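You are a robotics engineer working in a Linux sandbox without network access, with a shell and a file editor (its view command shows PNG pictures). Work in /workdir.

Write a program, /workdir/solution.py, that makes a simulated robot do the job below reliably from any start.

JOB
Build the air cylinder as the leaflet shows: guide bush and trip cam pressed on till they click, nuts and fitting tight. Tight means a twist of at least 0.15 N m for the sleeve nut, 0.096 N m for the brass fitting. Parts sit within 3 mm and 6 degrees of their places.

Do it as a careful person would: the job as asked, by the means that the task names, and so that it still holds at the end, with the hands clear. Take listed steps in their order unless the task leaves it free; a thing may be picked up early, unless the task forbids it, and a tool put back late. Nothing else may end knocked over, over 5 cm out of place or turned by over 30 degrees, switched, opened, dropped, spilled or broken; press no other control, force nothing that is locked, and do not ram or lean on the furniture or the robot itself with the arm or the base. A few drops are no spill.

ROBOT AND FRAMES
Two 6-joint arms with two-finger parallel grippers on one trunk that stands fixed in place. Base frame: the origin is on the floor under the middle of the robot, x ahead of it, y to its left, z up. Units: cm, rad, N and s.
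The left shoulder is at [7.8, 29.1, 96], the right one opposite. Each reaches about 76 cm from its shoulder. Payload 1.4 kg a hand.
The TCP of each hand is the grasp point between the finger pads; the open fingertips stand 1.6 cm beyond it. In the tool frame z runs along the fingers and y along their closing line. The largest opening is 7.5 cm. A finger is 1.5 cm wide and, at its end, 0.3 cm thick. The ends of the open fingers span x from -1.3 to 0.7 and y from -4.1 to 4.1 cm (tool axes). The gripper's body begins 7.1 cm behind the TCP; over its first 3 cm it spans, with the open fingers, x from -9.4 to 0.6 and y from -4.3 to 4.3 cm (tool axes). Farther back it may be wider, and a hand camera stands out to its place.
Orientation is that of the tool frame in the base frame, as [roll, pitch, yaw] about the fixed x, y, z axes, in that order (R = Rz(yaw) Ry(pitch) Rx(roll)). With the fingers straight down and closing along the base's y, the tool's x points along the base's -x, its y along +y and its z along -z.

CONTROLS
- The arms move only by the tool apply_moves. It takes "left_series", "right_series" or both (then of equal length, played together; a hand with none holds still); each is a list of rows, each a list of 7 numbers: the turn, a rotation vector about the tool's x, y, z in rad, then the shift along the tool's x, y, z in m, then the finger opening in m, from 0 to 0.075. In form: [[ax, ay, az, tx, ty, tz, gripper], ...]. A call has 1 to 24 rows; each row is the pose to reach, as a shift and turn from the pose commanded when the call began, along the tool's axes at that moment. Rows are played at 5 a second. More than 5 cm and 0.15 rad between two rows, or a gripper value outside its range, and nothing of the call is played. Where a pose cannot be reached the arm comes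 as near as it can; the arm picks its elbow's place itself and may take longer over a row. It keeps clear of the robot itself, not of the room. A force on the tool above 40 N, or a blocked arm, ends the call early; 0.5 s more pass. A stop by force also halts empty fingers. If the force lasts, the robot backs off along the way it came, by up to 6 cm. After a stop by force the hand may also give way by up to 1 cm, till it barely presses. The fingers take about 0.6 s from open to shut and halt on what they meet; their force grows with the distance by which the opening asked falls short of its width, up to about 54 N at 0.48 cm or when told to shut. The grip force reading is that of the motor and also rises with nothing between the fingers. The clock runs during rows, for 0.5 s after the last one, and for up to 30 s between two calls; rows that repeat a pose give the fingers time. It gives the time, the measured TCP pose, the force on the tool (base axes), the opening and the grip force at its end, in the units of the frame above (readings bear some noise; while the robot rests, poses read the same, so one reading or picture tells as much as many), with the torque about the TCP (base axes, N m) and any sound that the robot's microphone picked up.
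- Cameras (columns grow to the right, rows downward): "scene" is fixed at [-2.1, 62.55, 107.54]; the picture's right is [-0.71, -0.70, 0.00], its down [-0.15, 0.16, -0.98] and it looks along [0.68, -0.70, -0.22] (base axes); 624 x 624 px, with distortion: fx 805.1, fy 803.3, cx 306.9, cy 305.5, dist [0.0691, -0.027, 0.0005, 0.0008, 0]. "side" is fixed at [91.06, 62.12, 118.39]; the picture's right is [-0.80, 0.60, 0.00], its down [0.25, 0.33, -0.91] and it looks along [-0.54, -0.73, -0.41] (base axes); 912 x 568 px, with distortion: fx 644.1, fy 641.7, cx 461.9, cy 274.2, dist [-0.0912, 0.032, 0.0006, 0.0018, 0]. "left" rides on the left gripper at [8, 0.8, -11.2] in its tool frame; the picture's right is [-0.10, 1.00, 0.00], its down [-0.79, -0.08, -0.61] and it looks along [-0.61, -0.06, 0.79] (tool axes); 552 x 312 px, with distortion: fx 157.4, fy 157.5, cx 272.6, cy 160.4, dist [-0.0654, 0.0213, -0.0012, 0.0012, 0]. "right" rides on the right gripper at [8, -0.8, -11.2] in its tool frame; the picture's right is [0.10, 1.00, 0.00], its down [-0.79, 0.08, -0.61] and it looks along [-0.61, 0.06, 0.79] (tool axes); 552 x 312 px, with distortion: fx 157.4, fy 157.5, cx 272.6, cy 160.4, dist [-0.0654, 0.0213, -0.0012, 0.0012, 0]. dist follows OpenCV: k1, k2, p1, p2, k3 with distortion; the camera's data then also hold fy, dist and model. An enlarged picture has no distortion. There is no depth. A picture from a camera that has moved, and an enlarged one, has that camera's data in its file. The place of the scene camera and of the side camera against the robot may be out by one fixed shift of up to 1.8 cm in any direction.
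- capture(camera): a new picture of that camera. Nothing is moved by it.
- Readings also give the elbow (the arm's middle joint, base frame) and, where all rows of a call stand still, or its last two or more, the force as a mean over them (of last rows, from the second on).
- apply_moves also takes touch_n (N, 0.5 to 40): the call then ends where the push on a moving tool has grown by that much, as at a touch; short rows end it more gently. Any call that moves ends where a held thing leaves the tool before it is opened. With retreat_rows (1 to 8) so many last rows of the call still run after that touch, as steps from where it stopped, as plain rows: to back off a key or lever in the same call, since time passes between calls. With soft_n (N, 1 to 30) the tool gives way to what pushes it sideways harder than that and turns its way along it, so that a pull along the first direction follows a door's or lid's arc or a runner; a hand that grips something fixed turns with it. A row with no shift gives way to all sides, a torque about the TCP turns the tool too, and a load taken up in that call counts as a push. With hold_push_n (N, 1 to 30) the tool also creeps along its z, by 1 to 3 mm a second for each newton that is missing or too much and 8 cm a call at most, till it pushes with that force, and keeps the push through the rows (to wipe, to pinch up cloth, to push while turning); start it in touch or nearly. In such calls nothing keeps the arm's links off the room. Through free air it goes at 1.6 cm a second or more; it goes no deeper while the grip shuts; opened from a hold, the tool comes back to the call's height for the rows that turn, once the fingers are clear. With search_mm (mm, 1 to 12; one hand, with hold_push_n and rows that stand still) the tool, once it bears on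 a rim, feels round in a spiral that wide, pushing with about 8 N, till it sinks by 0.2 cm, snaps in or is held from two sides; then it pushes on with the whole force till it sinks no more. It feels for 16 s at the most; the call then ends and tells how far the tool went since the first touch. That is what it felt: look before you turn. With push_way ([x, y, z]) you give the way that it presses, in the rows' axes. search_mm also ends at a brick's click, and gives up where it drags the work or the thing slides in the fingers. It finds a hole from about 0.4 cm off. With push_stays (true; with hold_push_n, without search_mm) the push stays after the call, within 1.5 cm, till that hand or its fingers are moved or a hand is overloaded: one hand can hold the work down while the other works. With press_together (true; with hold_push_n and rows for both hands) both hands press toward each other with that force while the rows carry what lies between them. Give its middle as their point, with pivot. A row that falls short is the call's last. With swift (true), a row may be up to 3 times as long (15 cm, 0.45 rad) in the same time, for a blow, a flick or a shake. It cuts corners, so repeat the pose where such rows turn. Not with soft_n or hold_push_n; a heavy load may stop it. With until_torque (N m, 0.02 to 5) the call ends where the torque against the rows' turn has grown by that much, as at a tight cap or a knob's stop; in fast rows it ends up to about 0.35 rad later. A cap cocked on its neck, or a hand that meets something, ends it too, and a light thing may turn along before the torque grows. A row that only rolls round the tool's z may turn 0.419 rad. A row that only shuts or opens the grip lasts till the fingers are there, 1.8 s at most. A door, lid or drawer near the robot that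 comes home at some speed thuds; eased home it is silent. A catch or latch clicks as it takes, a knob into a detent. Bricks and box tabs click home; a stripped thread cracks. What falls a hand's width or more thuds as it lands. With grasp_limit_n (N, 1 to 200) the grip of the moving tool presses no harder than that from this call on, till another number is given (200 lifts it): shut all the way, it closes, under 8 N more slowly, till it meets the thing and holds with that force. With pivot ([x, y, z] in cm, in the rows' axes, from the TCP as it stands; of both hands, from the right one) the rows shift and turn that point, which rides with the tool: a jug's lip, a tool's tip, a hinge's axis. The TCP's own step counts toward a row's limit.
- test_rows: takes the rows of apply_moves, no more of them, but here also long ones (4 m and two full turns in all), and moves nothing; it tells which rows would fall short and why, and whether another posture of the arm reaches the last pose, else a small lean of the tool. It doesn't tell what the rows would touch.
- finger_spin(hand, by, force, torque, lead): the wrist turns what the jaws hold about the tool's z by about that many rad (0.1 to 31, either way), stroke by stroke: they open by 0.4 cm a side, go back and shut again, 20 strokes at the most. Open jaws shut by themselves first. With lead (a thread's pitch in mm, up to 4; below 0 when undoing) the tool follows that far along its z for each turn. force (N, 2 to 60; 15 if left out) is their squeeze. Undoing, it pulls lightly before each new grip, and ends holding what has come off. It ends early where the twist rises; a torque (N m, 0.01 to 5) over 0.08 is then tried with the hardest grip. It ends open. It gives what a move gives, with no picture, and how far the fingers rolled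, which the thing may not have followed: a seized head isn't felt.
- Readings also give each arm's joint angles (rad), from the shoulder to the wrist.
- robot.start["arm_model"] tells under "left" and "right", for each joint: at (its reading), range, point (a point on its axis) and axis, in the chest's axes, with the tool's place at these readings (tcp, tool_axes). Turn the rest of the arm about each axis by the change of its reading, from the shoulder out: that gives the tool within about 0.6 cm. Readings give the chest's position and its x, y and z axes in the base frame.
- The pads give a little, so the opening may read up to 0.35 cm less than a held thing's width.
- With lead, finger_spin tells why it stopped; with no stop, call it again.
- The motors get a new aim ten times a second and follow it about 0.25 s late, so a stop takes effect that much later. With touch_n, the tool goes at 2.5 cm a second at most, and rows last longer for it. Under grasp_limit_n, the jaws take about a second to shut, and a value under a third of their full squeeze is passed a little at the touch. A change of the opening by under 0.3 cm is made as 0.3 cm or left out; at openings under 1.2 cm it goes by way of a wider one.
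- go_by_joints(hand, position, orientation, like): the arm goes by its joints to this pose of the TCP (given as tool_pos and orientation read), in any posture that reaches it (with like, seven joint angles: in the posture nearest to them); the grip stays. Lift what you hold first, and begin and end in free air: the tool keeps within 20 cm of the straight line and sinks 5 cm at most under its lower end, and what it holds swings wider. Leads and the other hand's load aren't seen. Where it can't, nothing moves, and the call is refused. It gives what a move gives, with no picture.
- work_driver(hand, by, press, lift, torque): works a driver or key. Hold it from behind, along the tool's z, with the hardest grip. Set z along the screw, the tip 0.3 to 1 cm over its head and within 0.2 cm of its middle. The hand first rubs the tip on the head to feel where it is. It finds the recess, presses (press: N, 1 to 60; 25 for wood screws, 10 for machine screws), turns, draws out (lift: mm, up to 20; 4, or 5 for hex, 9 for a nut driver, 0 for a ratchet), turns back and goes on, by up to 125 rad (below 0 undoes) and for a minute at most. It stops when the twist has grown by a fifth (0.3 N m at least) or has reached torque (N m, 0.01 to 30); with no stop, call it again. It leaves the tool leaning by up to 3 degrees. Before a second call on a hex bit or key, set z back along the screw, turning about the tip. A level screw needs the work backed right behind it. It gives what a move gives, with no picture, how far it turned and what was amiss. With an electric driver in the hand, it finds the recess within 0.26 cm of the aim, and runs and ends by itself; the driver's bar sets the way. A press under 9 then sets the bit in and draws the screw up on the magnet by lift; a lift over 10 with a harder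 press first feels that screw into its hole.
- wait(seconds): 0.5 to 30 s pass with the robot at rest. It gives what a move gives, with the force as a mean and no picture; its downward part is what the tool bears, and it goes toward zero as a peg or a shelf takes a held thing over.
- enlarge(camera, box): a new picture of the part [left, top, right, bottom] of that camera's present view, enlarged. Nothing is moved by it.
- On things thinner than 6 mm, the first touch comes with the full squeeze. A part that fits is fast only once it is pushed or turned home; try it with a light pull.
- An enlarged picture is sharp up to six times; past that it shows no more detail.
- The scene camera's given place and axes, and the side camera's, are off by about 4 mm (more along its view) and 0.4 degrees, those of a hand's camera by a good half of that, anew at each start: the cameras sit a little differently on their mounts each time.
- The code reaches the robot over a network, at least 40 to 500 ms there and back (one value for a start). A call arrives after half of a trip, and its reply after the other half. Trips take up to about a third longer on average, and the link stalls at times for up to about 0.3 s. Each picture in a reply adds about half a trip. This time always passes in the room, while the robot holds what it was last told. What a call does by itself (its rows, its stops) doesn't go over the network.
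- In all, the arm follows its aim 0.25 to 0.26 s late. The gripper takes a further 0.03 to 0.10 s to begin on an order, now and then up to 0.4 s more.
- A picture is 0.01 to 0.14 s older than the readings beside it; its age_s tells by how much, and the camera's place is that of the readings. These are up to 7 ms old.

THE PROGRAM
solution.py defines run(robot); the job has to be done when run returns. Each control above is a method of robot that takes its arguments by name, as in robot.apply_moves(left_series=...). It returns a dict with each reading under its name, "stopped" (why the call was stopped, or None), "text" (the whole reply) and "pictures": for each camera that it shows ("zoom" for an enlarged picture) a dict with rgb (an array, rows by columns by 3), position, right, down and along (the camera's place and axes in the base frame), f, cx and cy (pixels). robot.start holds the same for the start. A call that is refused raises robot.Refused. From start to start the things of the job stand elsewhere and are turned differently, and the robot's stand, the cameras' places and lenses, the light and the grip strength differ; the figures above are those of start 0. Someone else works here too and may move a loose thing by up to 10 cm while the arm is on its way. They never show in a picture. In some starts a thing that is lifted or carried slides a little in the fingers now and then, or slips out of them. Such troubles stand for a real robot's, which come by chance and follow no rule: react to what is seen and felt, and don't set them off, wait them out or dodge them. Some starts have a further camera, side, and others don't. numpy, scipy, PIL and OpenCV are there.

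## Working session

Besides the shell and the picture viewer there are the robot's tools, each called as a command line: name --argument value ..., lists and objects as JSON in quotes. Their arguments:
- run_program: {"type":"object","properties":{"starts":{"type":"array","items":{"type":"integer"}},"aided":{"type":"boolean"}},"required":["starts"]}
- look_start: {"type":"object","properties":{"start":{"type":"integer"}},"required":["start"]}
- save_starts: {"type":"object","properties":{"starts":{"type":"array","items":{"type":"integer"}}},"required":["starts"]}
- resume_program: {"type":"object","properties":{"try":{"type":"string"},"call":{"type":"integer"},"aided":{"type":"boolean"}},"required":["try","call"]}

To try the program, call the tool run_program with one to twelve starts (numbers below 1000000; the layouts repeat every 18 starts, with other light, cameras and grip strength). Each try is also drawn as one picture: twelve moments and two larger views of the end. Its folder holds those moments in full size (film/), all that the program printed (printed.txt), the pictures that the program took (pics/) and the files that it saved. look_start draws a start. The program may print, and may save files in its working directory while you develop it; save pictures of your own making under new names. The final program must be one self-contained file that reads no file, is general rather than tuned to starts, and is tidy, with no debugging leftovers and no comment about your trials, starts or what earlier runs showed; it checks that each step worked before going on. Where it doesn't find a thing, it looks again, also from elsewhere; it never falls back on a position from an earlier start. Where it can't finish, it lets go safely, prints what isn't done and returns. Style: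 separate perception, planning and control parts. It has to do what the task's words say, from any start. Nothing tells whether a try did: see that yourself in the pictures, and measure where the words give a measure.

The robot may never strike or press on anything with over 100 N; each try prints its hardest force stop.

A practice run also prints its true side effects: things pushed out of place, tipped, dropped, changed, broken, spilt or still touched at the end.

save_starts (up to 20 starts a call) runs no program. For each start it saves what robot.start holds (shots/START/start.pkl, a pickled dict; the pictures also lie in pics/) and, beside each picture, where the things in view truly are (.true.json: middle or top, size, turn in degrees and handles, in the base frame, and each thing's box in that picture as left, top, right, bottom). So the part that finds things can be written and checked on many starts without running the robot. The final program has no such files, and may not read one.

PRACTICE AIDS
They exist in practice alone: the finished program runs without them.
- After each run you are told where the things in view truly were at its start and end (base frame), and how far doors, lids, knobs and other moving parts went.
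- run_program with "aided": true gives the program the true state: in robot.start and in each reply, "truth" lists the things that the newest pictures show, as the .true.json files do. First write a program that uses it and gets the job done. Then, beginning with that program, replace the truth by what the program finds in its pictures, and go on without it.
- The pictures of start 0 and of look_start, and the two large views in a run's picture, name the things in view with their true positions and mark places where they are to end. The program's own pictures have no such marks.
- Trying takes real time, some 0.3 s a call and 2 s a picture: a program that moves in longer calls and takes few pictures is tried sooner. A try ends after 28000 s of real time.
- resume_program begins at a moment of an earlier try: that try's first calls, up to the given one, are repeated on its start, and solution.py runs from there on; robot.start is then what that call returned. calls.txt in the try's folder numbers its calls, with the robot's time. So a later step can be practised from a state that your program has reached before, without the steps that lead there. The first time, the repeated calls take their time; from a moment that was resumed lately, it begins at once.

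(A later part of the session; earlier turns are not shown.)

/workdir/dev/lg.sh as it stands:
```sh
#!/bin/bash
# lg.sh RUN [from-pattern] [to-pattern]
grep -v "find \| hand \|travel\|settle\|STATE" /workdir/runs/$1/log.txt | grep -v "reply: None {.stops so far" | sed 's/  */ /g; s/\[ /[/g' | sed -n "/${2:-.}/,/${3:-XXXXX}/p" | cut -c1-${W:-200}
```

```bash
cd /workdir; cat src/85_handling.py src/87_fastening.py
```

```text
# =============================================================================================
# Control: taking parts up and setting them down
# =============================================================================================

def carried_along(kind, old, new, free_tilt=0.0):
    """The least rigid motion that takes a part from one pose to one like another; a tilt up to free_tilt is left."""
    turn = rotation_vector(swing(old[:3, 2], new[:3, 2]))
    matrix = rotation(turn * max(0.0, 1 - free_tilt / (norm(turn) + 1e-9)))
    if not kind.round:
        x, y, _ = new[:3, :3].T @ matrix @ old[:3, 0]
        matrix = rotation(new[:3, 2] * (np.pi / 4 - (np.arctan2(y, x) + np.pi / 4) % (np.pi / 2))) @ matrix
    return shifted(turned(np.eye(4), matrix, old[:3, 3]), new[:3, 3] - old[:3, 3])


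class Handler:
    """Takes parts up, and sets them down under the cameras' guidance."""

    TOUCH, DOWN, HOVER, PROBE = 15, 0.25, 0.45, 0.75
    SPOTS = [radius * heading(2 * np.pi * index / count)
             for radius, count in ((0, 1), (0.22, 6), (0.44, 10)) for index in range(count)]

    def __init__(self, scene, surveyor, inspector):
        self.scene, self.surveyor, self.inspector = scene, surveyor, inspector

    def go_over(self, hold):
        self.surveyor.go(hold.arm, hold.arm.kinematics.angles(hold.top), hold.opening)

    @contextlib.contextmanager
    def visit(self, hold):
        """Brings the hand over a hold, and up from it again whatever happens there."""
        arm = hold.arm
        try:
            self.go_over(hold)
            yield arm
        except Setback:
            arm.shunned.append(hold.tool)
            raise
        finally:
            way_up = hold.top[:3, 3] - arm.pose[:3, 3]
            if way_up[2] > 0.3 and norm(way_up[:2]) < 3:
                if not arm.held and not arm.open(hold.opening):
                    self.free_fingers(hold)
                arm.glide(shifted(arm.pose, Z_AXIS * way_up[2]), step=0.9)

    @staticmethod
    def free_fingers(hold):
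        """Takes fingers that have opened against something back to where they have room, or else eases them off it."""
        arm = hold.arm
        arm.glide(shifted(hold.tool, Z_AXIS * max(0.0, arm.pose[2, 3] - hold.tool[2, 3])), step=0.3)
        if not arm.open(hold.opening):
            arm.open(max(arm.opening - 0.3, hold.width + 0.1))

    def see_under(self, hold, part, poses):
        """Finds how a part lies under the hand that is over a hold."""
        if not self.inspector.look(hold.arm, part, poses):
            self.inspector.look_again(hold.arm, part, poses)
            self.go_over(hold)
            self.inspector.look(hold.arm, part, [part.pose])

    def reach(self, hold, tool, tolerance):
        """Takes the open hand from over a hold down to about that hold."""
        arm = hold.arm
        if hold.rise > 3:
            arm.glide(shifted(tool, Z_AXIS * hold.rise))
        arm.glide(shifted(tool, -Z_AXIS * 0.07), step=0.5, touch_n=self.TOUCH)
        if arm.pose[2, 3] - tool[2, 3] > 0.4:
            raise Setback("the fingers met something on their way down")
        arm.settle(tool, tolerance)

    def grip(self, part, hold):
        """Grips a part from over a hold, unless it lies otherwise than that was planned for. Tells whether it did."""
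        arm, kind, planned = hold.arm, part.kind, part.pose
        self.see_under(hold, part, [planned] + [planned @ FLIP] * (kind in (NUT, BUSH, CAM, FITTING)))
        change = carried_along(kind, planned, part.pose)
        if norm(transform(change, hold.tool[:3, 3]) - hold.tool[:3, 3]) > 0.3 or change[:3, :3].trace() < 2.99:
            return False
        change = change @ frame(planned[:3, 3] - hold.station.pose[:3, 3])
        self.reach(hold, change @ hold.tool, (0.12, 0.12, 0.09 if kind.height < 2 else 0.15))
        held_pose = inverse(arm.pose) @ change @ hold.station.pose
        held_pose[1, 3] = (inverse(hold.tool) @ hold.station.pose)[1, 3]
        if not arm.shut(kind.squeeze, hold.width):
            part.doubted = True
            raise Setback(f"the fingers did not close on the {kind.name}")
        arm.held, arm.held_pose, arm.good_grip, part.pose = part, held_pose, True, None
        return True

    def take(self, part, hold):
        """Takes a part up, if it lies as the hold was planned for. Tells whether it did."""
        with self.visit(hold):
            return self.grip(part, hold)

    def aim(self, hold):
        """The pose of the tool that brings the held part to a station, as the part now sits in the fingers."""
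        arm, station = hold.arm, hold.station
        tool = carried_along(station.kind, hold.tool @ arm.held_pose, station.pose, 0.04 / station.kind.height) @ hold.tool
        if not is_free(arm, tool, hold.width, station.room, -0.1, 0.02):
            raise Setback(f"the {station.kind.name} has moved in the fingers")
        return tool

    def deliver(self, hold):
        """Takes the held part to a station, lets it go there and sees where it has come to rest."""
        part, place = hold.arm.held, hold.station.place
        with self.visit(hold) as arm:
            if not any(self.inspector.see_held(arm, place) for _ in range(2)) and place:
                arm.good_grip, part.misses = False, part.misses + 1
                raise Setback(f"the {part.kind.name} cannot be made out in the fingers")
            try:
                (self.insert if place else self.lower)(hold)
                arm.held = None
                arm.open(hold.opening)
            finally:
                if not arm.held:
                    pose = arm.pose @ arm.held_pose
                    part.pose, part.inspected = place.rest if place else hold.station.pose, False
                    part.insertions += bool(place)
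        poses = [pose]
        if place:
            heights = [0, pose[2, 3] - place.rest[2, 3], place.depth]
            poses = [shifted(place.rest, Z_AXIS * height) for index, height in enumerate(heights)
                     if all(abs(height - other) > 0.4 for other in heights[:index])]
        if not self.inspector.look(arm, part, poses, 0.25, 0.1):
            self.inspector.look_again(arm, part, poses)

    def lower(self, hold):
        """Stands the held part on the mat."""
        arm, tool = hold.arm, self.aim(hold)
        arm.glide(shifted(tool, Z_AXIS * 0.3), step=0.5, touch_n=self.TOUCH)
        if not arm.stop:
            arm.settle(shifted(tool, Z_AXIS * 0.3), (0.3, 0.3, 0.15))
            arm.glide(tool)

    def insert(self, hold):
        """Lowers the held part into its place, till it can be let go."""
        arm, place, goal = hold.arm, hold.station.place, hold.station.pose
        drop = goal[2, 3] - place.rest[2, 3]
        mouth = max(place.depth - drop, 0)
        for attempt in range(3):
            if attempt or hold.rise > mouth + 2.5:
                arm.glide(shifted(self.aim(hold), Z_AXIS * (mouth + 1)), step=0.8)
                self.inspector.see_held(arm, place, 0.15, 0.05)
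            if mouth < 0.15:
                arm.glide(self.aim(hold), step=0.5, touch_n=self.TOUCH)
            elif not self.feel_down(hold, mouth):
                continue
            if drop > place.caught:
                self.centre(arm, goal, place)
            self.inspector.see_held(arm, None, 0.1, 0.03)
            pose = arm.pose @ arm.held_pose
            miss = transform(pose, arm.held.kind.foot) - transform(goal, arm.held.kind.foot)
            note("insert", attempt, "miss", miss, "tilt %.2f" % np.arccos(min(1, pose[2, 2])), "F", arm.reading("wrist_force"))
            if miss[2] < max(place.caught - drop, self.DOWN) and norm(miss[:2]) < 0.45 and pose[2, 2] > 0.96:
                return
        arm.good_grip = False
        raise Setback(f"the {place.kind.name} does not go in")

    def feel_down(self, hold, mouth):
        """Takes the held part through a mouth at a height over a hold, and on down. Tells whether it went in."""
        arm, place, tool = hold.arm, hold.station.place, self.aim(hold)
        entry = shifted(tool, self.scene.guide_offset(place, place.mouth))
        over = shifted(entry, Z_AXIS * (mouth + self.HOVER))
        arm.glide(shifted(over, Z_AXIS * 0.5), shifted(over, Z_AXIS * 0.25), over, step=0.7)
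        arm.settle(over, (0.06, 0.06, 0.15), transform(arm.held_pose, place.kind.foot))
        spot = self.peck(arm, entry, mouth, self.SPOTS)
        if spot is not None and mouth > self.PROBE - 0.2:
            low = shifted(tool, spot + self.scene.guide_offset(place, place.mouth - mouth) - Z_AXIS * 0.2 * (place.travel > 0))
            arm.glide(low, step=0.5, touch_n=self.TOUCH)
            if arm.pose[2, 3] - tool[2, 3] > self.DOWN + 0.1:
                way_on = self.peck(arm, low, arm.pose[2, 3] - low[2, 3], self.SPOTS[1:7])
                arm.glide(shifted(low, 0 if way_on is None else way_on), step=0.5, touch_n=self.TOUCH)
        return spot is not None

    def peck(self, arm, tool, level, spots):
        """Lowers the held part past a level over a pose of the tool, at one spot after another round that pose,
        till nothing holds it up. Gives the shift to that spot, or None."""
        before = []
        for spot in spots:
            at = shifted(tool, spot + Z_AXIS * level)
            high, low = shifted(at, Z_AXIS * self.HOVER), shifted(at, -Z_AXIS * min(self.PROBE, level + 0.3))
            higher = shifted(high, Z_AXIS * 0.25)
            arm.glide(*([*before, higher, high] if spot.any() else []), low, low, step=0.4)
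            note("peck", spot[:2], "sunk %.2f" % (at[2, 3] - arm.pose[2, 3]), "off", (arm.pose - at)[:2, 3], "F", arm.reading("wrist_force"), trace_truth(arm.held.kind, arm.pose @ arm.held_pose))
            if at[2, 3] - arm.pose[2, 3] > min(0.37, level / 2):
                return spot
            before = [higher]
        return None

    def centre(self, arm, goal, place):
        """Brings the foot of the held part right over a place, at the height of a goal, to let it fall from there."""
        kind = arm.held.kind
        goal = shifted(goal, self.scene.guide_offset(place, place.rest[2, 3] - kind.height / 2))
        for _ in range(3):
            self.inspector.see_held(arm, None, 0.1, 0.03)
            tool = carried_along(kind, arm.pose @ arm.held_pose, goal, 0.1 / kind.height) @ arm.pose
            foot = transform(arm.held_pose, kind.foot)
            note("centre", transform(arm.pose, foot) - transform(goal, kind.foot))
            if norm((transform(arm.pose, foot) - transform(goal, kind.foot)) / (0.07, 0.07, 0.25)) < 1:
                break
            arm.settle(shifted(tool, transform(goal, kind.foot) - transform(tool, foot)), (0.05, 0.05, 0.2), foot)

    def reseat(self, part, hold):
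        """Lifts a part that has lodged just over its place a little, and lets it fall from the middle."""
        place, lodged = part.place, part.pose
        with self.visit(hold) as arm:
            part.place = None
            if not self.grip(part, hold):
                return
            try:
                arm.glide(shifted(arm.pose, Z_AXIS * 0.5), step=0.3)
                self.centre(arm, frame(lodged[:3, 3] * Z_AXIS + Z_AXIS * 0.25), place)
            finally:
                arm.held, part.pose, part.inspected = None, lodged, False
        if not self.inspector.look(arm, part, [place.rest, lodged]):
            self.inspector.look_again(arm, part, [place.rest, lodged])


# =============================================================================================
# Control: pressing and screwing
# =============================================================================================

class Wrench:
    """A hand that screws a part on, stroke by stroke.

    height is how far the part should still be above its place, and turned how far the fingers have
    taken it round.
    """

    def __init__(self, stroke, part):
        self.stroke, self.part, self.arm = stroke, part, stroke.hold.arm
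        shift = part.pose[:3, 3] - part.place.pose[:3, 3]
        self.centre = part.place.pose[:3, 3] + np.clip(shift, -0.1, 0.1) * [1, 1, 0]
        self.seated_tool = shifted(stroke.hold.tool, self.centre - stroke.hold.station.pose[:3, 3])
        self.height = float(np.clip(shift[2], 0, part.place.travel))
        self.loose, self.angle, self.turned = self.height > part.place.travel - 0.15, 0.0, 0.0

    def tool(self, angle, push=0.0):
        return turned(shifted(self.seated_tool, Z_AXIS * (self.height - push)), rotation(Z_AXIS * angle), self.centre)

    def arc(self, end, step, push=0.0):
        angles = np.linspace(self.angle, end, int(abs(end - self.angle) / step) + 2)
        return [self.tool(angle, push) for angle in angles[1:-1]] + [self.tool(end)]

    def measure_angle(self):
        middle = (self.stroke.start + self.stroke.end) / 2
        self.angle = middle + difference(self.arm.pose, self.tool(middle))[5]

    def regrip(self, angle):
        """Opens the fingers, swings to an angle and grips; gently, while the part may still come off its thread."""
        arm, stroke = self.arm, self.stroke
        if self.loose and self.turned < 1.5:
            arm.open(stroke.opening)
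            if self.turned:
                arm.glide(*self.arc(angle, 0.1))
                arm.settle(self.tool(angle), (0.12, 0.12, 0.15))
            gripped = arm.shut(20, stroke.hold.width)
        else:
            way = [arm.command, *arm.commands_through(self.arc(angle, 0.25), 3.0, 0.3)]
            gripped = arm.shut(HARDEST, stroke.hold.width, way + way[-1:] * 4, stroke.opening, swift=True)
        self.measure_angle()
        if not gripped:
            raise Setback(f"the fingers did not close on the {self.part.kind.name}")

    def turn(self, start, torque, most=np.inf):
        """Makes one stroke from an angle, of at most so much. Gives its length and whether the torque ended it."""
        self.regrip(start)
        start, push = self.angle, 0.25 if self.loose and self.turned < 4 else 0.12
        self.arm.glide(*self.arc(max(self.stroke.end, start - most), 0.135, push), turn_step=0.149, until_torque=torque)
        self.measure_angle()
        length, stop = max(0.0, start - self.angle), self.arm.stop
        self.turned, self.height = self.turned + length, max(0.0, self.height - length * PITCH / (2 * np.pi))
        note("turn", "%.2f total %.1f height %.2f" % (length, self.turned, self.height), "limit %.2f" % torque, bool(stop), "off", difference(self.arm.pose, self.tool(self.angle))[:3], "F", self.arm.reading("wrist_force"), "T", self.arm.reading("torque"), trace_truth(self.part.kind, self.part.pose, self.arm))
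        if stop and "torque" not in stop and "out of reach" not in stop:
            raise Setback(f"a stroke on the {self.part.kind.name} was stopped")
        return length, "torque" in stop

    def let_go(self):
        self.arm.open(self.stroke.opening)
        self.arm.glide(*self.arc(0.0, 0.135), turn_step=0.149)


class Fastener:
    """Presses and screws home the parts that rest in their places."""

    STRADDLE, SHORT, GUARD_TORQUE, EARLY = 1.5, 0.08, 0.12, 0.45

    def __init__(self, rig, scene, handler, inspector):
        self.rig, self.scene, self.handler, self.inspector = rig, scene, handler, inspector

    def see_in_place(self, hold, part):
        """Finds a part from over a hold. One that isn't fast yet, and has left its place, is loose again."""
        place = part.place
        poses = [part.pose] + [pose for pose in (place.rest, place.pose) if abs(pose[2, 3] - part.pose[2, 3]) > 0.3]
        if part.fast:
            self.inspector.look(hold.arm, part, poses)
            return
        part.place = None
        self.handler.see_under(hold, part, poses)
        if place.misfit(part.pose) > 2:
            raise Setback(f"the {part.kind.name} has left its place")
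        part.place = place

    def press(self, part):
        """Presses a part down, harder and harder, till it clicks."""
        hold, clicks = pressing_hold(part.place, self.rig.arms, self.scene.bodies(part)), self.rig.clicks
        if not hold:
            raise Setback(f"no hand can press the {part.kind.name}")
        with self.handler.visit(hold) as arm:
            self.see_in_place(hold, part)
            tool = shifted(hold.tool, (part.pose - hold.station.pose)[:3, 3])
            top = part.pose[:3, 3] + Z_AXIS * part.kind.height / 2
            self.handler.reach(hold, tool, (0.07, 0.07, 0.15))
            arm.open(self.STRADDLE if part.kind is BUSH else 0.3)
            arm.glide(shifted(tool, -Z_AXIS * 0.35), step=0.2)
            arm.bear_down(top, (14, 18, 22, 26, 30))
            arm.glide(tool)
            if self.rig.clicks == clicks:
                raise Setback(f"the {part.kind.name} does not click")
        part.pose, part.fast = part.place.pose, True
        self.see_in_place(hold, part)

    @contextlib.contextmanager
    def wrench_on(self, part):
        """Puts a hand round a threaded part; afterwards takes it off and sees the part."""
        height = np.clip(part.pose[2, 3] - part.place.pose[2, 3], 0.15, part.place.travel)
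        stroke = best_stroke(part.place, height, self.rig.arms, self.scene.bodies(part))
        if not stroke:
            raise Setback(f"no hand can turn the {part.kind.name}")
        note("STROKE", describe(stroke.hold), "%.2f %.2f" % (stroke.start, stroke.end))
        with self.handler.visit(stroke.hold):
            self.see_in_place(stroke.hold, part)
            wrench = Wrench(stroke, part)
            self.handler.reach(stroke.hold, wrench.tool(0.0), (0.1, 0.1, 0.15))
            try:
                yield wrench
            finally:
                wrench.let_go()
                part.pose = shifted(part.place.pose, Z_AXIS * wrench.height)
        self.see_in_place(stroke.hold, part)

    @staticmethod
    def check_height(part, most):
        if part.pose[2, 3] - part.place.pose[2, 3] > most:
            raise Setback(f"the {part.kind.name} has not gone down")
        part.fast = True

    def run_down(self, part):
        """Screws a nut on till it is about to bear, since one that bears alone would tip the cap."""
        with self.wrench_on(part) as wrench:
            early_stops = 0
            while wrench.height > self.SHORT + 0.005 and early_stops < 3:
                length, stopped = wrench.turn(wrench.stroke.start, self.GUARD_TORQUE * (1 + early_stops / 2),
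                                              (wrench.height - self.SHORT) * 2 * np.pi / PITCH)
                if stopped and wrench.height < 0.2:
                    break
                early_stops = early_stops + 1 if length < self.EARLY else 0
        self.check_height(part, 0.25)

    def tighten(self, part):
        """Screws a part on till the twist stops two strokes running. Gives how far it went.

        Where no stop comes though the part must be down, the fingers slip first, and less twist is asked.
        """
        with self.wrench_on(part) as wrench:
            stroke, stops, slipped = wrench.stroke, 0, 0
            enough = (wrench.height / PITCH + 1) * 2 * np.pi
            for _ in range(int(enough / (stroke.start - stroke.end)) + 12):
                start = max(stroke.end + 0.8, (stroke.start + stroke.end) / 2) if stops else stroke.start
                torque = part.place.twist * (2.2, 1.6, 1.15)[min(slipped // 2, 2)]
                length, stopped = wrench.turn(min(start, stroke.start), torque)
                slipped += wrench.turned > enough and not stopped
                stops = stops + 1 if stopped and length < self.EARLY else int(stopped)
                if stops == 2:
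                    break
            else:
                raise Setback(f"the {part.kind.name} does not get tight")
        self.check_height(part, 0.17)
        return wrench.turned
```

```bash
cd /workdir; W=190 dev/lg.sh 024_start42 "STEP 24 " "STEP 99 " | head -90
```

```text
5923 2151 #1292 STEP 24 screw on a brass fitting
5923 2151 #1292 misfit brass fitting 34.12 
5927 2151 #1292 PLAN brass fitting 5.1 [r t51 l140 r10 c0.5 at [-7.9 0.1 0.9]] [r t50 l140 r2 c0.2 at [-16. -22.5 0.9]]
5942 2164 #1298 lying brass fitting merit 0.61 [0.293 -0.151 -0.064 0.003 -0.001 -0.022] | at [-7.61 -0.04 0.8 ] tilt 88.2 | true [-7.6 -0.1 0.9] tilt 90
5942 2164 #1298 misfit brass fitting 33.05 
5949 2164 #1298 PLAN brass fitting 4.0 [l t15 l-90 r2 c0.0 at [-7.6 -0. 1.1]] [l t0 l-90 r2 c0.1 at [-5.5 18. 0.9]]
5969 2189 #1306 lying brass fitting merit 0.74 [-0.013 -0.01 0.126 -0.003 0.002 0.01 ] | at [-7.62 -0.05 0.93] tilt 88.4 | true [-7.6 -0.1 0.9] tilt 90
5974 2197 #1308 grip width 1.66 of 1.80 force 58.0
5992 2206 #1315 held brass fitting merit 0.73 n 586 [-0.068 -0.038 0.155 -0.001 -0.044 0.016] | at [-5.79 18.13 2.93] tilt 92.1 | true [-5.8 18.1 3. ] tilt 91
5993 2206 #1315 held brass fitting merit 0.73 n 584 [-0.067 -0.038 0.146 0.012 -0.045 0.018] | at [-5.79 18.13 2.94] tilt 92.2 | true [-5.8 18.1 3. ] tilt 91
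6009 2216 #1323 lying brass fitting merit 0.85 [0.078 0.037 -0.146 -0.004 0.006 0.024] | at [-5.63 18.19 0.7 ] tilt 90.2 | true [-5.6 18.2 0.9] tilt 90
6009 2216 #1323 misfit brass fitting 84.09 
6012 2216 #1323 PLAN brass fitting 3.9 [l t0 l-90 r2 c0.0 at [-5.6 18.2 0.7]] [l t0 l-90 r2 c0.1 at [-5.5 18. 0.9]]
6023 2224 #1328 lying brass fitting merit 0.84 [0. 0.002 -0.015 0.001 -0.001 0.002] | at [-5.63 18.19 0.69] tilt 90.3 | true [-5.6 18.2 0.9] tilt 90
6029 2233 #1331 grip width 1.66 of 1.80 force 58.1
6042 2236 #1337 held brass fitting merit 0.85 n 552 [-0.029 -0.012 -0.065 0. 0.006 0.004] | at [-5.28 17.92 3.68] tilt 90.1 | true [-5.3 17.9 3.8] tilt 90
6059 2248 #1346 lying brass fitting merit 0.81 [0.057 -0.163 -0.263 0.001 -0.003 0.007] | at [-5.48 17.85 0.71] tilt 90.0 | true [-5.5 17.8 0.9] tilt 90
6059 2248 #1346 misfit brass fitting 82.87 
6062 2248 #1346 PLAN brass fitting 3.9 [l t0 l-90 r2 c0.0 at [-5.5 17.8 0.7]] [l t0 l-90 r2 c0.1 at [-5.5 18. 0.9]]
6072 2255 #1351 lying brass fitting merit 0.87 [0.001 0.006 -0.001 0.003 -0.005 -0.002] | at [-5.48 17.86 0.71] tilt 90.3 | true [-5.5 17.8 0.9] tilt 90
6076 2264 #1354 grip width 1.66 of 1.80 force 58.4
6087 2267 #1360 held brass fitting merit 0.81 n 564 [0.045 -0.021 -0.105 0. -0.015 0.016] | at [-5.29 17.79 3.44] tilt 91.3 | true [-5.3 17.8 3.5] tilt 90
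6101 2276 #1368 lying brass fitting merit 0.79 [-0.125 0.397 -0.184 0.007 -0.013 0.022] | at [-5.69 18.35 0.72] tilt 90.8 | true [-5.7 18.3 0.9] tilt 90
6101 2276 #1368 misfit brass fitting 84.66 
6104 2276 #1368 PLAN brass fitting 3.9 [l t0 l-90 r2 c0.0 at [-5.7 18.4 0.7]] [l t0 l-90 r2 c0.1 at [-5.5 18. 0.9]]
6115 2283 #1373 lying brass fitting merit 0.79 [0.002 -0.006 -0.014 -0.005 0.008 -0.004] | at [-5.68 18.35 0.71] tilt 90.2 | true [-5.7 18.3 0.9] tilt 90
6120 2292 #1376 grip width 1.66 of 1.80 force 57.8
6130 2295 #1382 held brass fitting merit 0.82 n 567 [0.062 -0.015 -0.143 -0. -0.005 0.009] | at [-5.43 18.18 3.43] tilt 90.5 | true [-5.4 18.2 3.6] tilt 90
6145 2306 #1391 lying brass fitting merit 0.83 [-0.004 -0.039 -0.173 -0. 0.001 0.007] | at [-5.55 17.95 0.69] tilt 90.4 | true [-5.5 17.9 0.9] tilt 90
6145 2306 #1391 misfit brass fitting 83.25 
6148 2306 #1391 PLAN brass fitting 3.9 [l t0 l-90 r2 c0.0 at [-5.5 18. 0.7]] [l t0 l-90 r2 c0.1 at [-5.5 18. 0.9]]
6174 2313 #1396 lying brass fitting merit 0.84 [0.006 -0.003 0.002 0.002 -0.004 -0.004] | at [-5.54 17.95 0.69] tilt 90.6 | true [-5.5 17.9 0.9] tilt 90
6190 2323 #1399 grip width 1.66 of 1.80 force 57.8
6219 2325 #1405 held brass fitting merit 0.83 n 520 [-0.044 -0.007 -0.13 0. -0.002 -0.007] | at [-5.3 17.82 3.56] tilt 90.7 | true [-5.3 17.8 3.7] tilt 90
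6237 2336 #1414 lying brass fitting merit 0.79 [-0.005 0.025 -0.204 0.004 -0.007 0.007] | at [-5.56 18.1 0.71] tilt 90.9 | true [-5.6 18.1 0.9] tilt 90
6237 2336 #1414 misfit brass fitting 83.74 
6241 2336 #1414 PLAN brass fitting 3.9 [l t0 l-90 r2 c0.0 at [-5.6 18.1 0.7]] [l t0 l-90 r2 c0.1 at [-5.5 18. 0.9]]
6254 2344 #1419 lying brass fitting merit 0.77 [-0.007 -0.001 -0.005 -0.003 0.005 -0.001] | at [-5.56 18.1 0.7 ] tilt 90.5 | true [-5.6 18.1 0.9] tilt 90
6258 2352 #1421 grip width 1.66 of 1.80 force 57.6
6269 2355 #1427 held brass fitting merit 0.84 n 646 [0.051 -0.004 -0.001 -0. -0.004 0.001] | at [-5.32 17.88 3.43] tilt 90.4 | true [-5.3 17.9 3.6] tilt 90
6284 2366 #1436 lying brass fitting merit 0.83 [0.016 0.041 -0.22 0.004 -0.006 0.005] | at [-5.4 18.03 0.69] tilt 90.6 | true [-5.4 18. 0.9] tilt 90
6284 2366 #1436 misfit brass fitting 83.39 
6287 2366 #1436 PLAN brass fitting 3.9 [l t0 l-90 r2 c0.0 at [-5.4 18. 0.7]] [l t0 l-90 r2 c0.1 at [-5.5 18. 0.9]]
6298 2374 #1441 lying brass fitting merit 0.83 [-0.001 -0.002 0.016 0.003 -0.005 -0. ] | at [-5.4 18.03 0.7 ] tilt 90.9 | true [-5.4 18. 0.9] tilt 90
6304 2385 #1445 grip width 1.66 of 1.80 force 58.0
6315 2388 #1451 held brass fitting merit 0.81 n 518 [0.069 -0.01 -0.027 0. 0.011 0.005] | at [-5.34 17.97 3.53] tilt 89.9 | true [-5.3 18. 3.7] tilt 90
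6330 2397 #1459 lying brass fitting merit 0.77 [0.023 0.141 -0.131 0.013 -0.023 0.012] | at [-5.5 18.01 0.72] tilt 90.7 | true [-5.5 18. 0.9] tilt 90
6330 2397 #1459 SETBACK the brass fitting is not yet in its place
6330 2397 #1459 misfit brass fitting 83.41 
6334 2397 #1459 PLAN brass fitting 3.9 [l t0 l-90 r2 c0.0 at [-5.5 18. 0.7]] [l t0 l-90 r2 c0.1 at [-5.5 18. 0.9]]
6345 2406 #1464 lying brass fitting merit 0.78 [0.005 0.002 -0.01 0. -0. -0.003] | at [-5.5 18.01 0.71] tilt 90.7 | true [-5.5 18. 0.9] tilt 90
6352 2417 #1468 grip width 1.66 of 1.80 force 58.2
6363 2420 #1474 held brass fitting merit 0.82 n 562 [0.005 -0.016 -0.02 0. 0.001 0.002] | at [-5.46 17.99 3.18] tilt 90.3 | true [-5.5 18. 3.3] tilt 90
6377 2429 #1482 lying brass fitting merit 0.85 [0.041 0.106 -0.216 0.002 -0.004 0.006] | at [-5.55 18.01 0.7 ] tilt 90.5 | true [-5.5 18. 0.9] tilt 90
6377 2429 #1482 misfit brass fitting 83.44 
6381 2429 #1482 PLAN brass fitting 3.9 [l t0 l-90 r2 c0.0 at [-5.5 18. 0.7]] [l t0 l-90 r2 c0.1 at [-5.5 18. 0.9]]
6393 2439 #1487 lying brass fitting merit 0.85 [0.001 -0.001 0.008 0.003 -0.005 -0.002] | at [-5.55 18.01 0.71] tilt 90.8 | true [-5.5 18. 0.9] tilt 90
6399 2448 #1490 grip width 1.66 of 1.80 force 58.0
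6410 2450 #1496 held brass fitting merit 0.88 n 566 [0.022 -0.013 0. -0. 0.005 0.003] | at [-5.52 17.89 3.12] tilt 90.2 | true [-5.5 17.9 3.3] tilt 90
6426 2460 #1504 lying brass fitting merit 0.86 [-0.001 0.014 -0.214 0.002 -0.004 0.003] | at [-5.55 17.91 0.69] tilt 90.4 | true [-5.5 17.9 0.9] tilt 90
6426 2460 #1504 misfit brass fitting 83.13 
6429 2460 #1504 PLAN brass fitting 3.9 [l t0 l-90 r2 c0.0 at [-5.5 17.9 0.7]] [l t0 l-90 r2 c0.1 at [-5.5 18. 0.9]]
6442 2468 #1509 lying brass fitting merit 0.87 [-0. -0.002 -0.001 -0.001 0.002 0.001] | at [-5.55 17.91 0.68] tilt 90.3 | true [-5.5 17.9 0.9] tilt 90
6447 2477 #1511 grip width 1.66 of 1.80 force 58.3
6459 2479 #1517 held brass fitting merit 0.87 n 566 [-0.003 -0.011 -0.018 -0. -0.011 0.006] | at [-5.46 17.86 3.23] tilt 90.6 | true [-5.5 17.8 3.4] tilt 90
6474 2489 #1525 lying brass fitting merit 0.84 [-0.005 0.016 -0.178 0.001 -0.002 0.003] | at [-5.6 17.9 0.7] tilt 90.3 | true [-5.6 17.9 0.9] tilt 90
6474 2489 #1525 misfit brass fitting 83.12 
6478 2489 #1525 PLAN brass fitting 3.9 [l t0 l-90 r2 c0.0 at [-5.6 17.9 0.7]] [l t0 l-90 r2 c0.1 at [-5.5 18. 0.9]]
6491 2499 #1530 lying brass fitting merit 0.82 [0.003 -0.001 -0.009 0.001 -0.001 -0.004] | at [-5.6 17.9 0.69] tilt 90.4 | true [-5.6 17.9 0.9] tilt 90
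6495 2507 #1532 grip width 1.66 of 1.80 force 58.5
6507 2510 #1538 held brass fitting merit 0.81 n 566 [0.027 -0.013 -0.1 0. 0.003 0.001] | at [-5.41 17.75 3.39] tilt 90.3 | true [-5.4 17.7 3.5] tilt 90
6521 2520 #1546 lying brass fitting merit 0.81 [-0.013 0.059 -0.19 0.004 -0.007 0.004] | at [-5.56 17.89 0.7 ] tilt 90.7 | true [-5.6 17.9 0.9] tilt 90
6521 2520 #1546 misfit brass fitting 83.05 
6526 2520 #1546 PLAN brass fitting 3.9 [l t0 l-90 r2 c0.0 at [-5.6 17.9 0.7]] [l t0 l-90 r2 c0.1 at [-5.5 18. 0.9]]
6540 2531 #1551 lying brass fitting merit 0.84 [0.001 -0.002 -0.019 -0.004 0.007 0.001] | at [-5.56 17.89 0.68] tilt 90.2 | true [-5.6 17.9 0.9] tilt 90
6544 2539 #1553 grip width 1.66 of 1.80 force 58.5
6557 2542 #1559 held brass fitting merit 0.83 n 568 [-0.017 -0.009 -0.063 0. -0.003 0.003] | at [-5.46 17.77 3.27] tilt 90.0 | true [-5.4 17.8 3.4] tilt 90
6575 2555 #1568 lying brass fitting merit 0.80 [0.011 0.018 0.002 0.009 -0.015 0.001] | at [-5.52 17.99 0.7 ] tilt 90.8 | true [-5.5 18. 0.9] tilt 90
6575 2555 #1568 misfit brass fitting 83.36 
6579 2555 #1568 PLAN brass fitting 3.9 [l t0 l-90 r2 c0.0 at [-5.5 18. 0.7]] [l t0 l-90 r2 c0.1 at [-5.5 18. 0.9]]
6590 2564 #1573 lying brass fitting merit 0.80 [0.003 0.001 -0.007 -0.001 0.002 0.003] | at [-5.52 17.99 0.7 ] tilt 90.7 | true [-5.5 18. 0.9] tilt 90
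6594 2573 #1575 grip width 1.66 of 1.80 force 58.1
6605 2576 #1581 held brass fitting merit 0.86 n 566 [0.039 -0.006 -0.084 -0. -0.004 0.001] | at [-5.44 17.83 3.42] tilt 90.5 | true [-5.4 17.8 3.6] tilt 90
6620 2587 #1589 lying brass fitting merit 0.81 [-0.066 0.021 -0.12 0.004 -0.008 -0.005] | at [-5.62 17.88 0.71] tilt 90.7 | true [-5.6 17.9 0.9] tilt 90
6620 2587 #1589 misfit brass fitting 83.07 
6624 2587 #1589 PLAN brass fitting 3.9 [l t0 l-90 r2 c0.0 at [-5.6 17.9 0.7]] [l t0 l-90 r2 c0.1 at [-5.5 18. 0.9]]
6635 2596 #1594 lying brass fitting merit 0.86 [0.006 -0.006 -0.015 -0.003 0.006 -0.002] | at [-5.62 17.87 0.69] tilt 90.3 | true [-5.6 17.9 0.9] tilt 90
6638 2604 #1596 grip width 1.66 of 1.80 force 57.8
6648 2607 #1602 held brass fitting merit 0.83 n 549 [-0.032 -0.012 0.007 0. -0.007 -0.006] | at [-5.47 17.73 3.34] tilt 90.5 | true [-5.5 17.7 3.5] tilt 90
6662 2616 #1610 lying brass fitting merit 0.84 [0.049 0.029 -0.166 0.002 -0.003 -0.001] | at [-5.58 17.87 0.7 ] tilt 90.3 | true [-5.6 17.9 0.9] tilt 90
```

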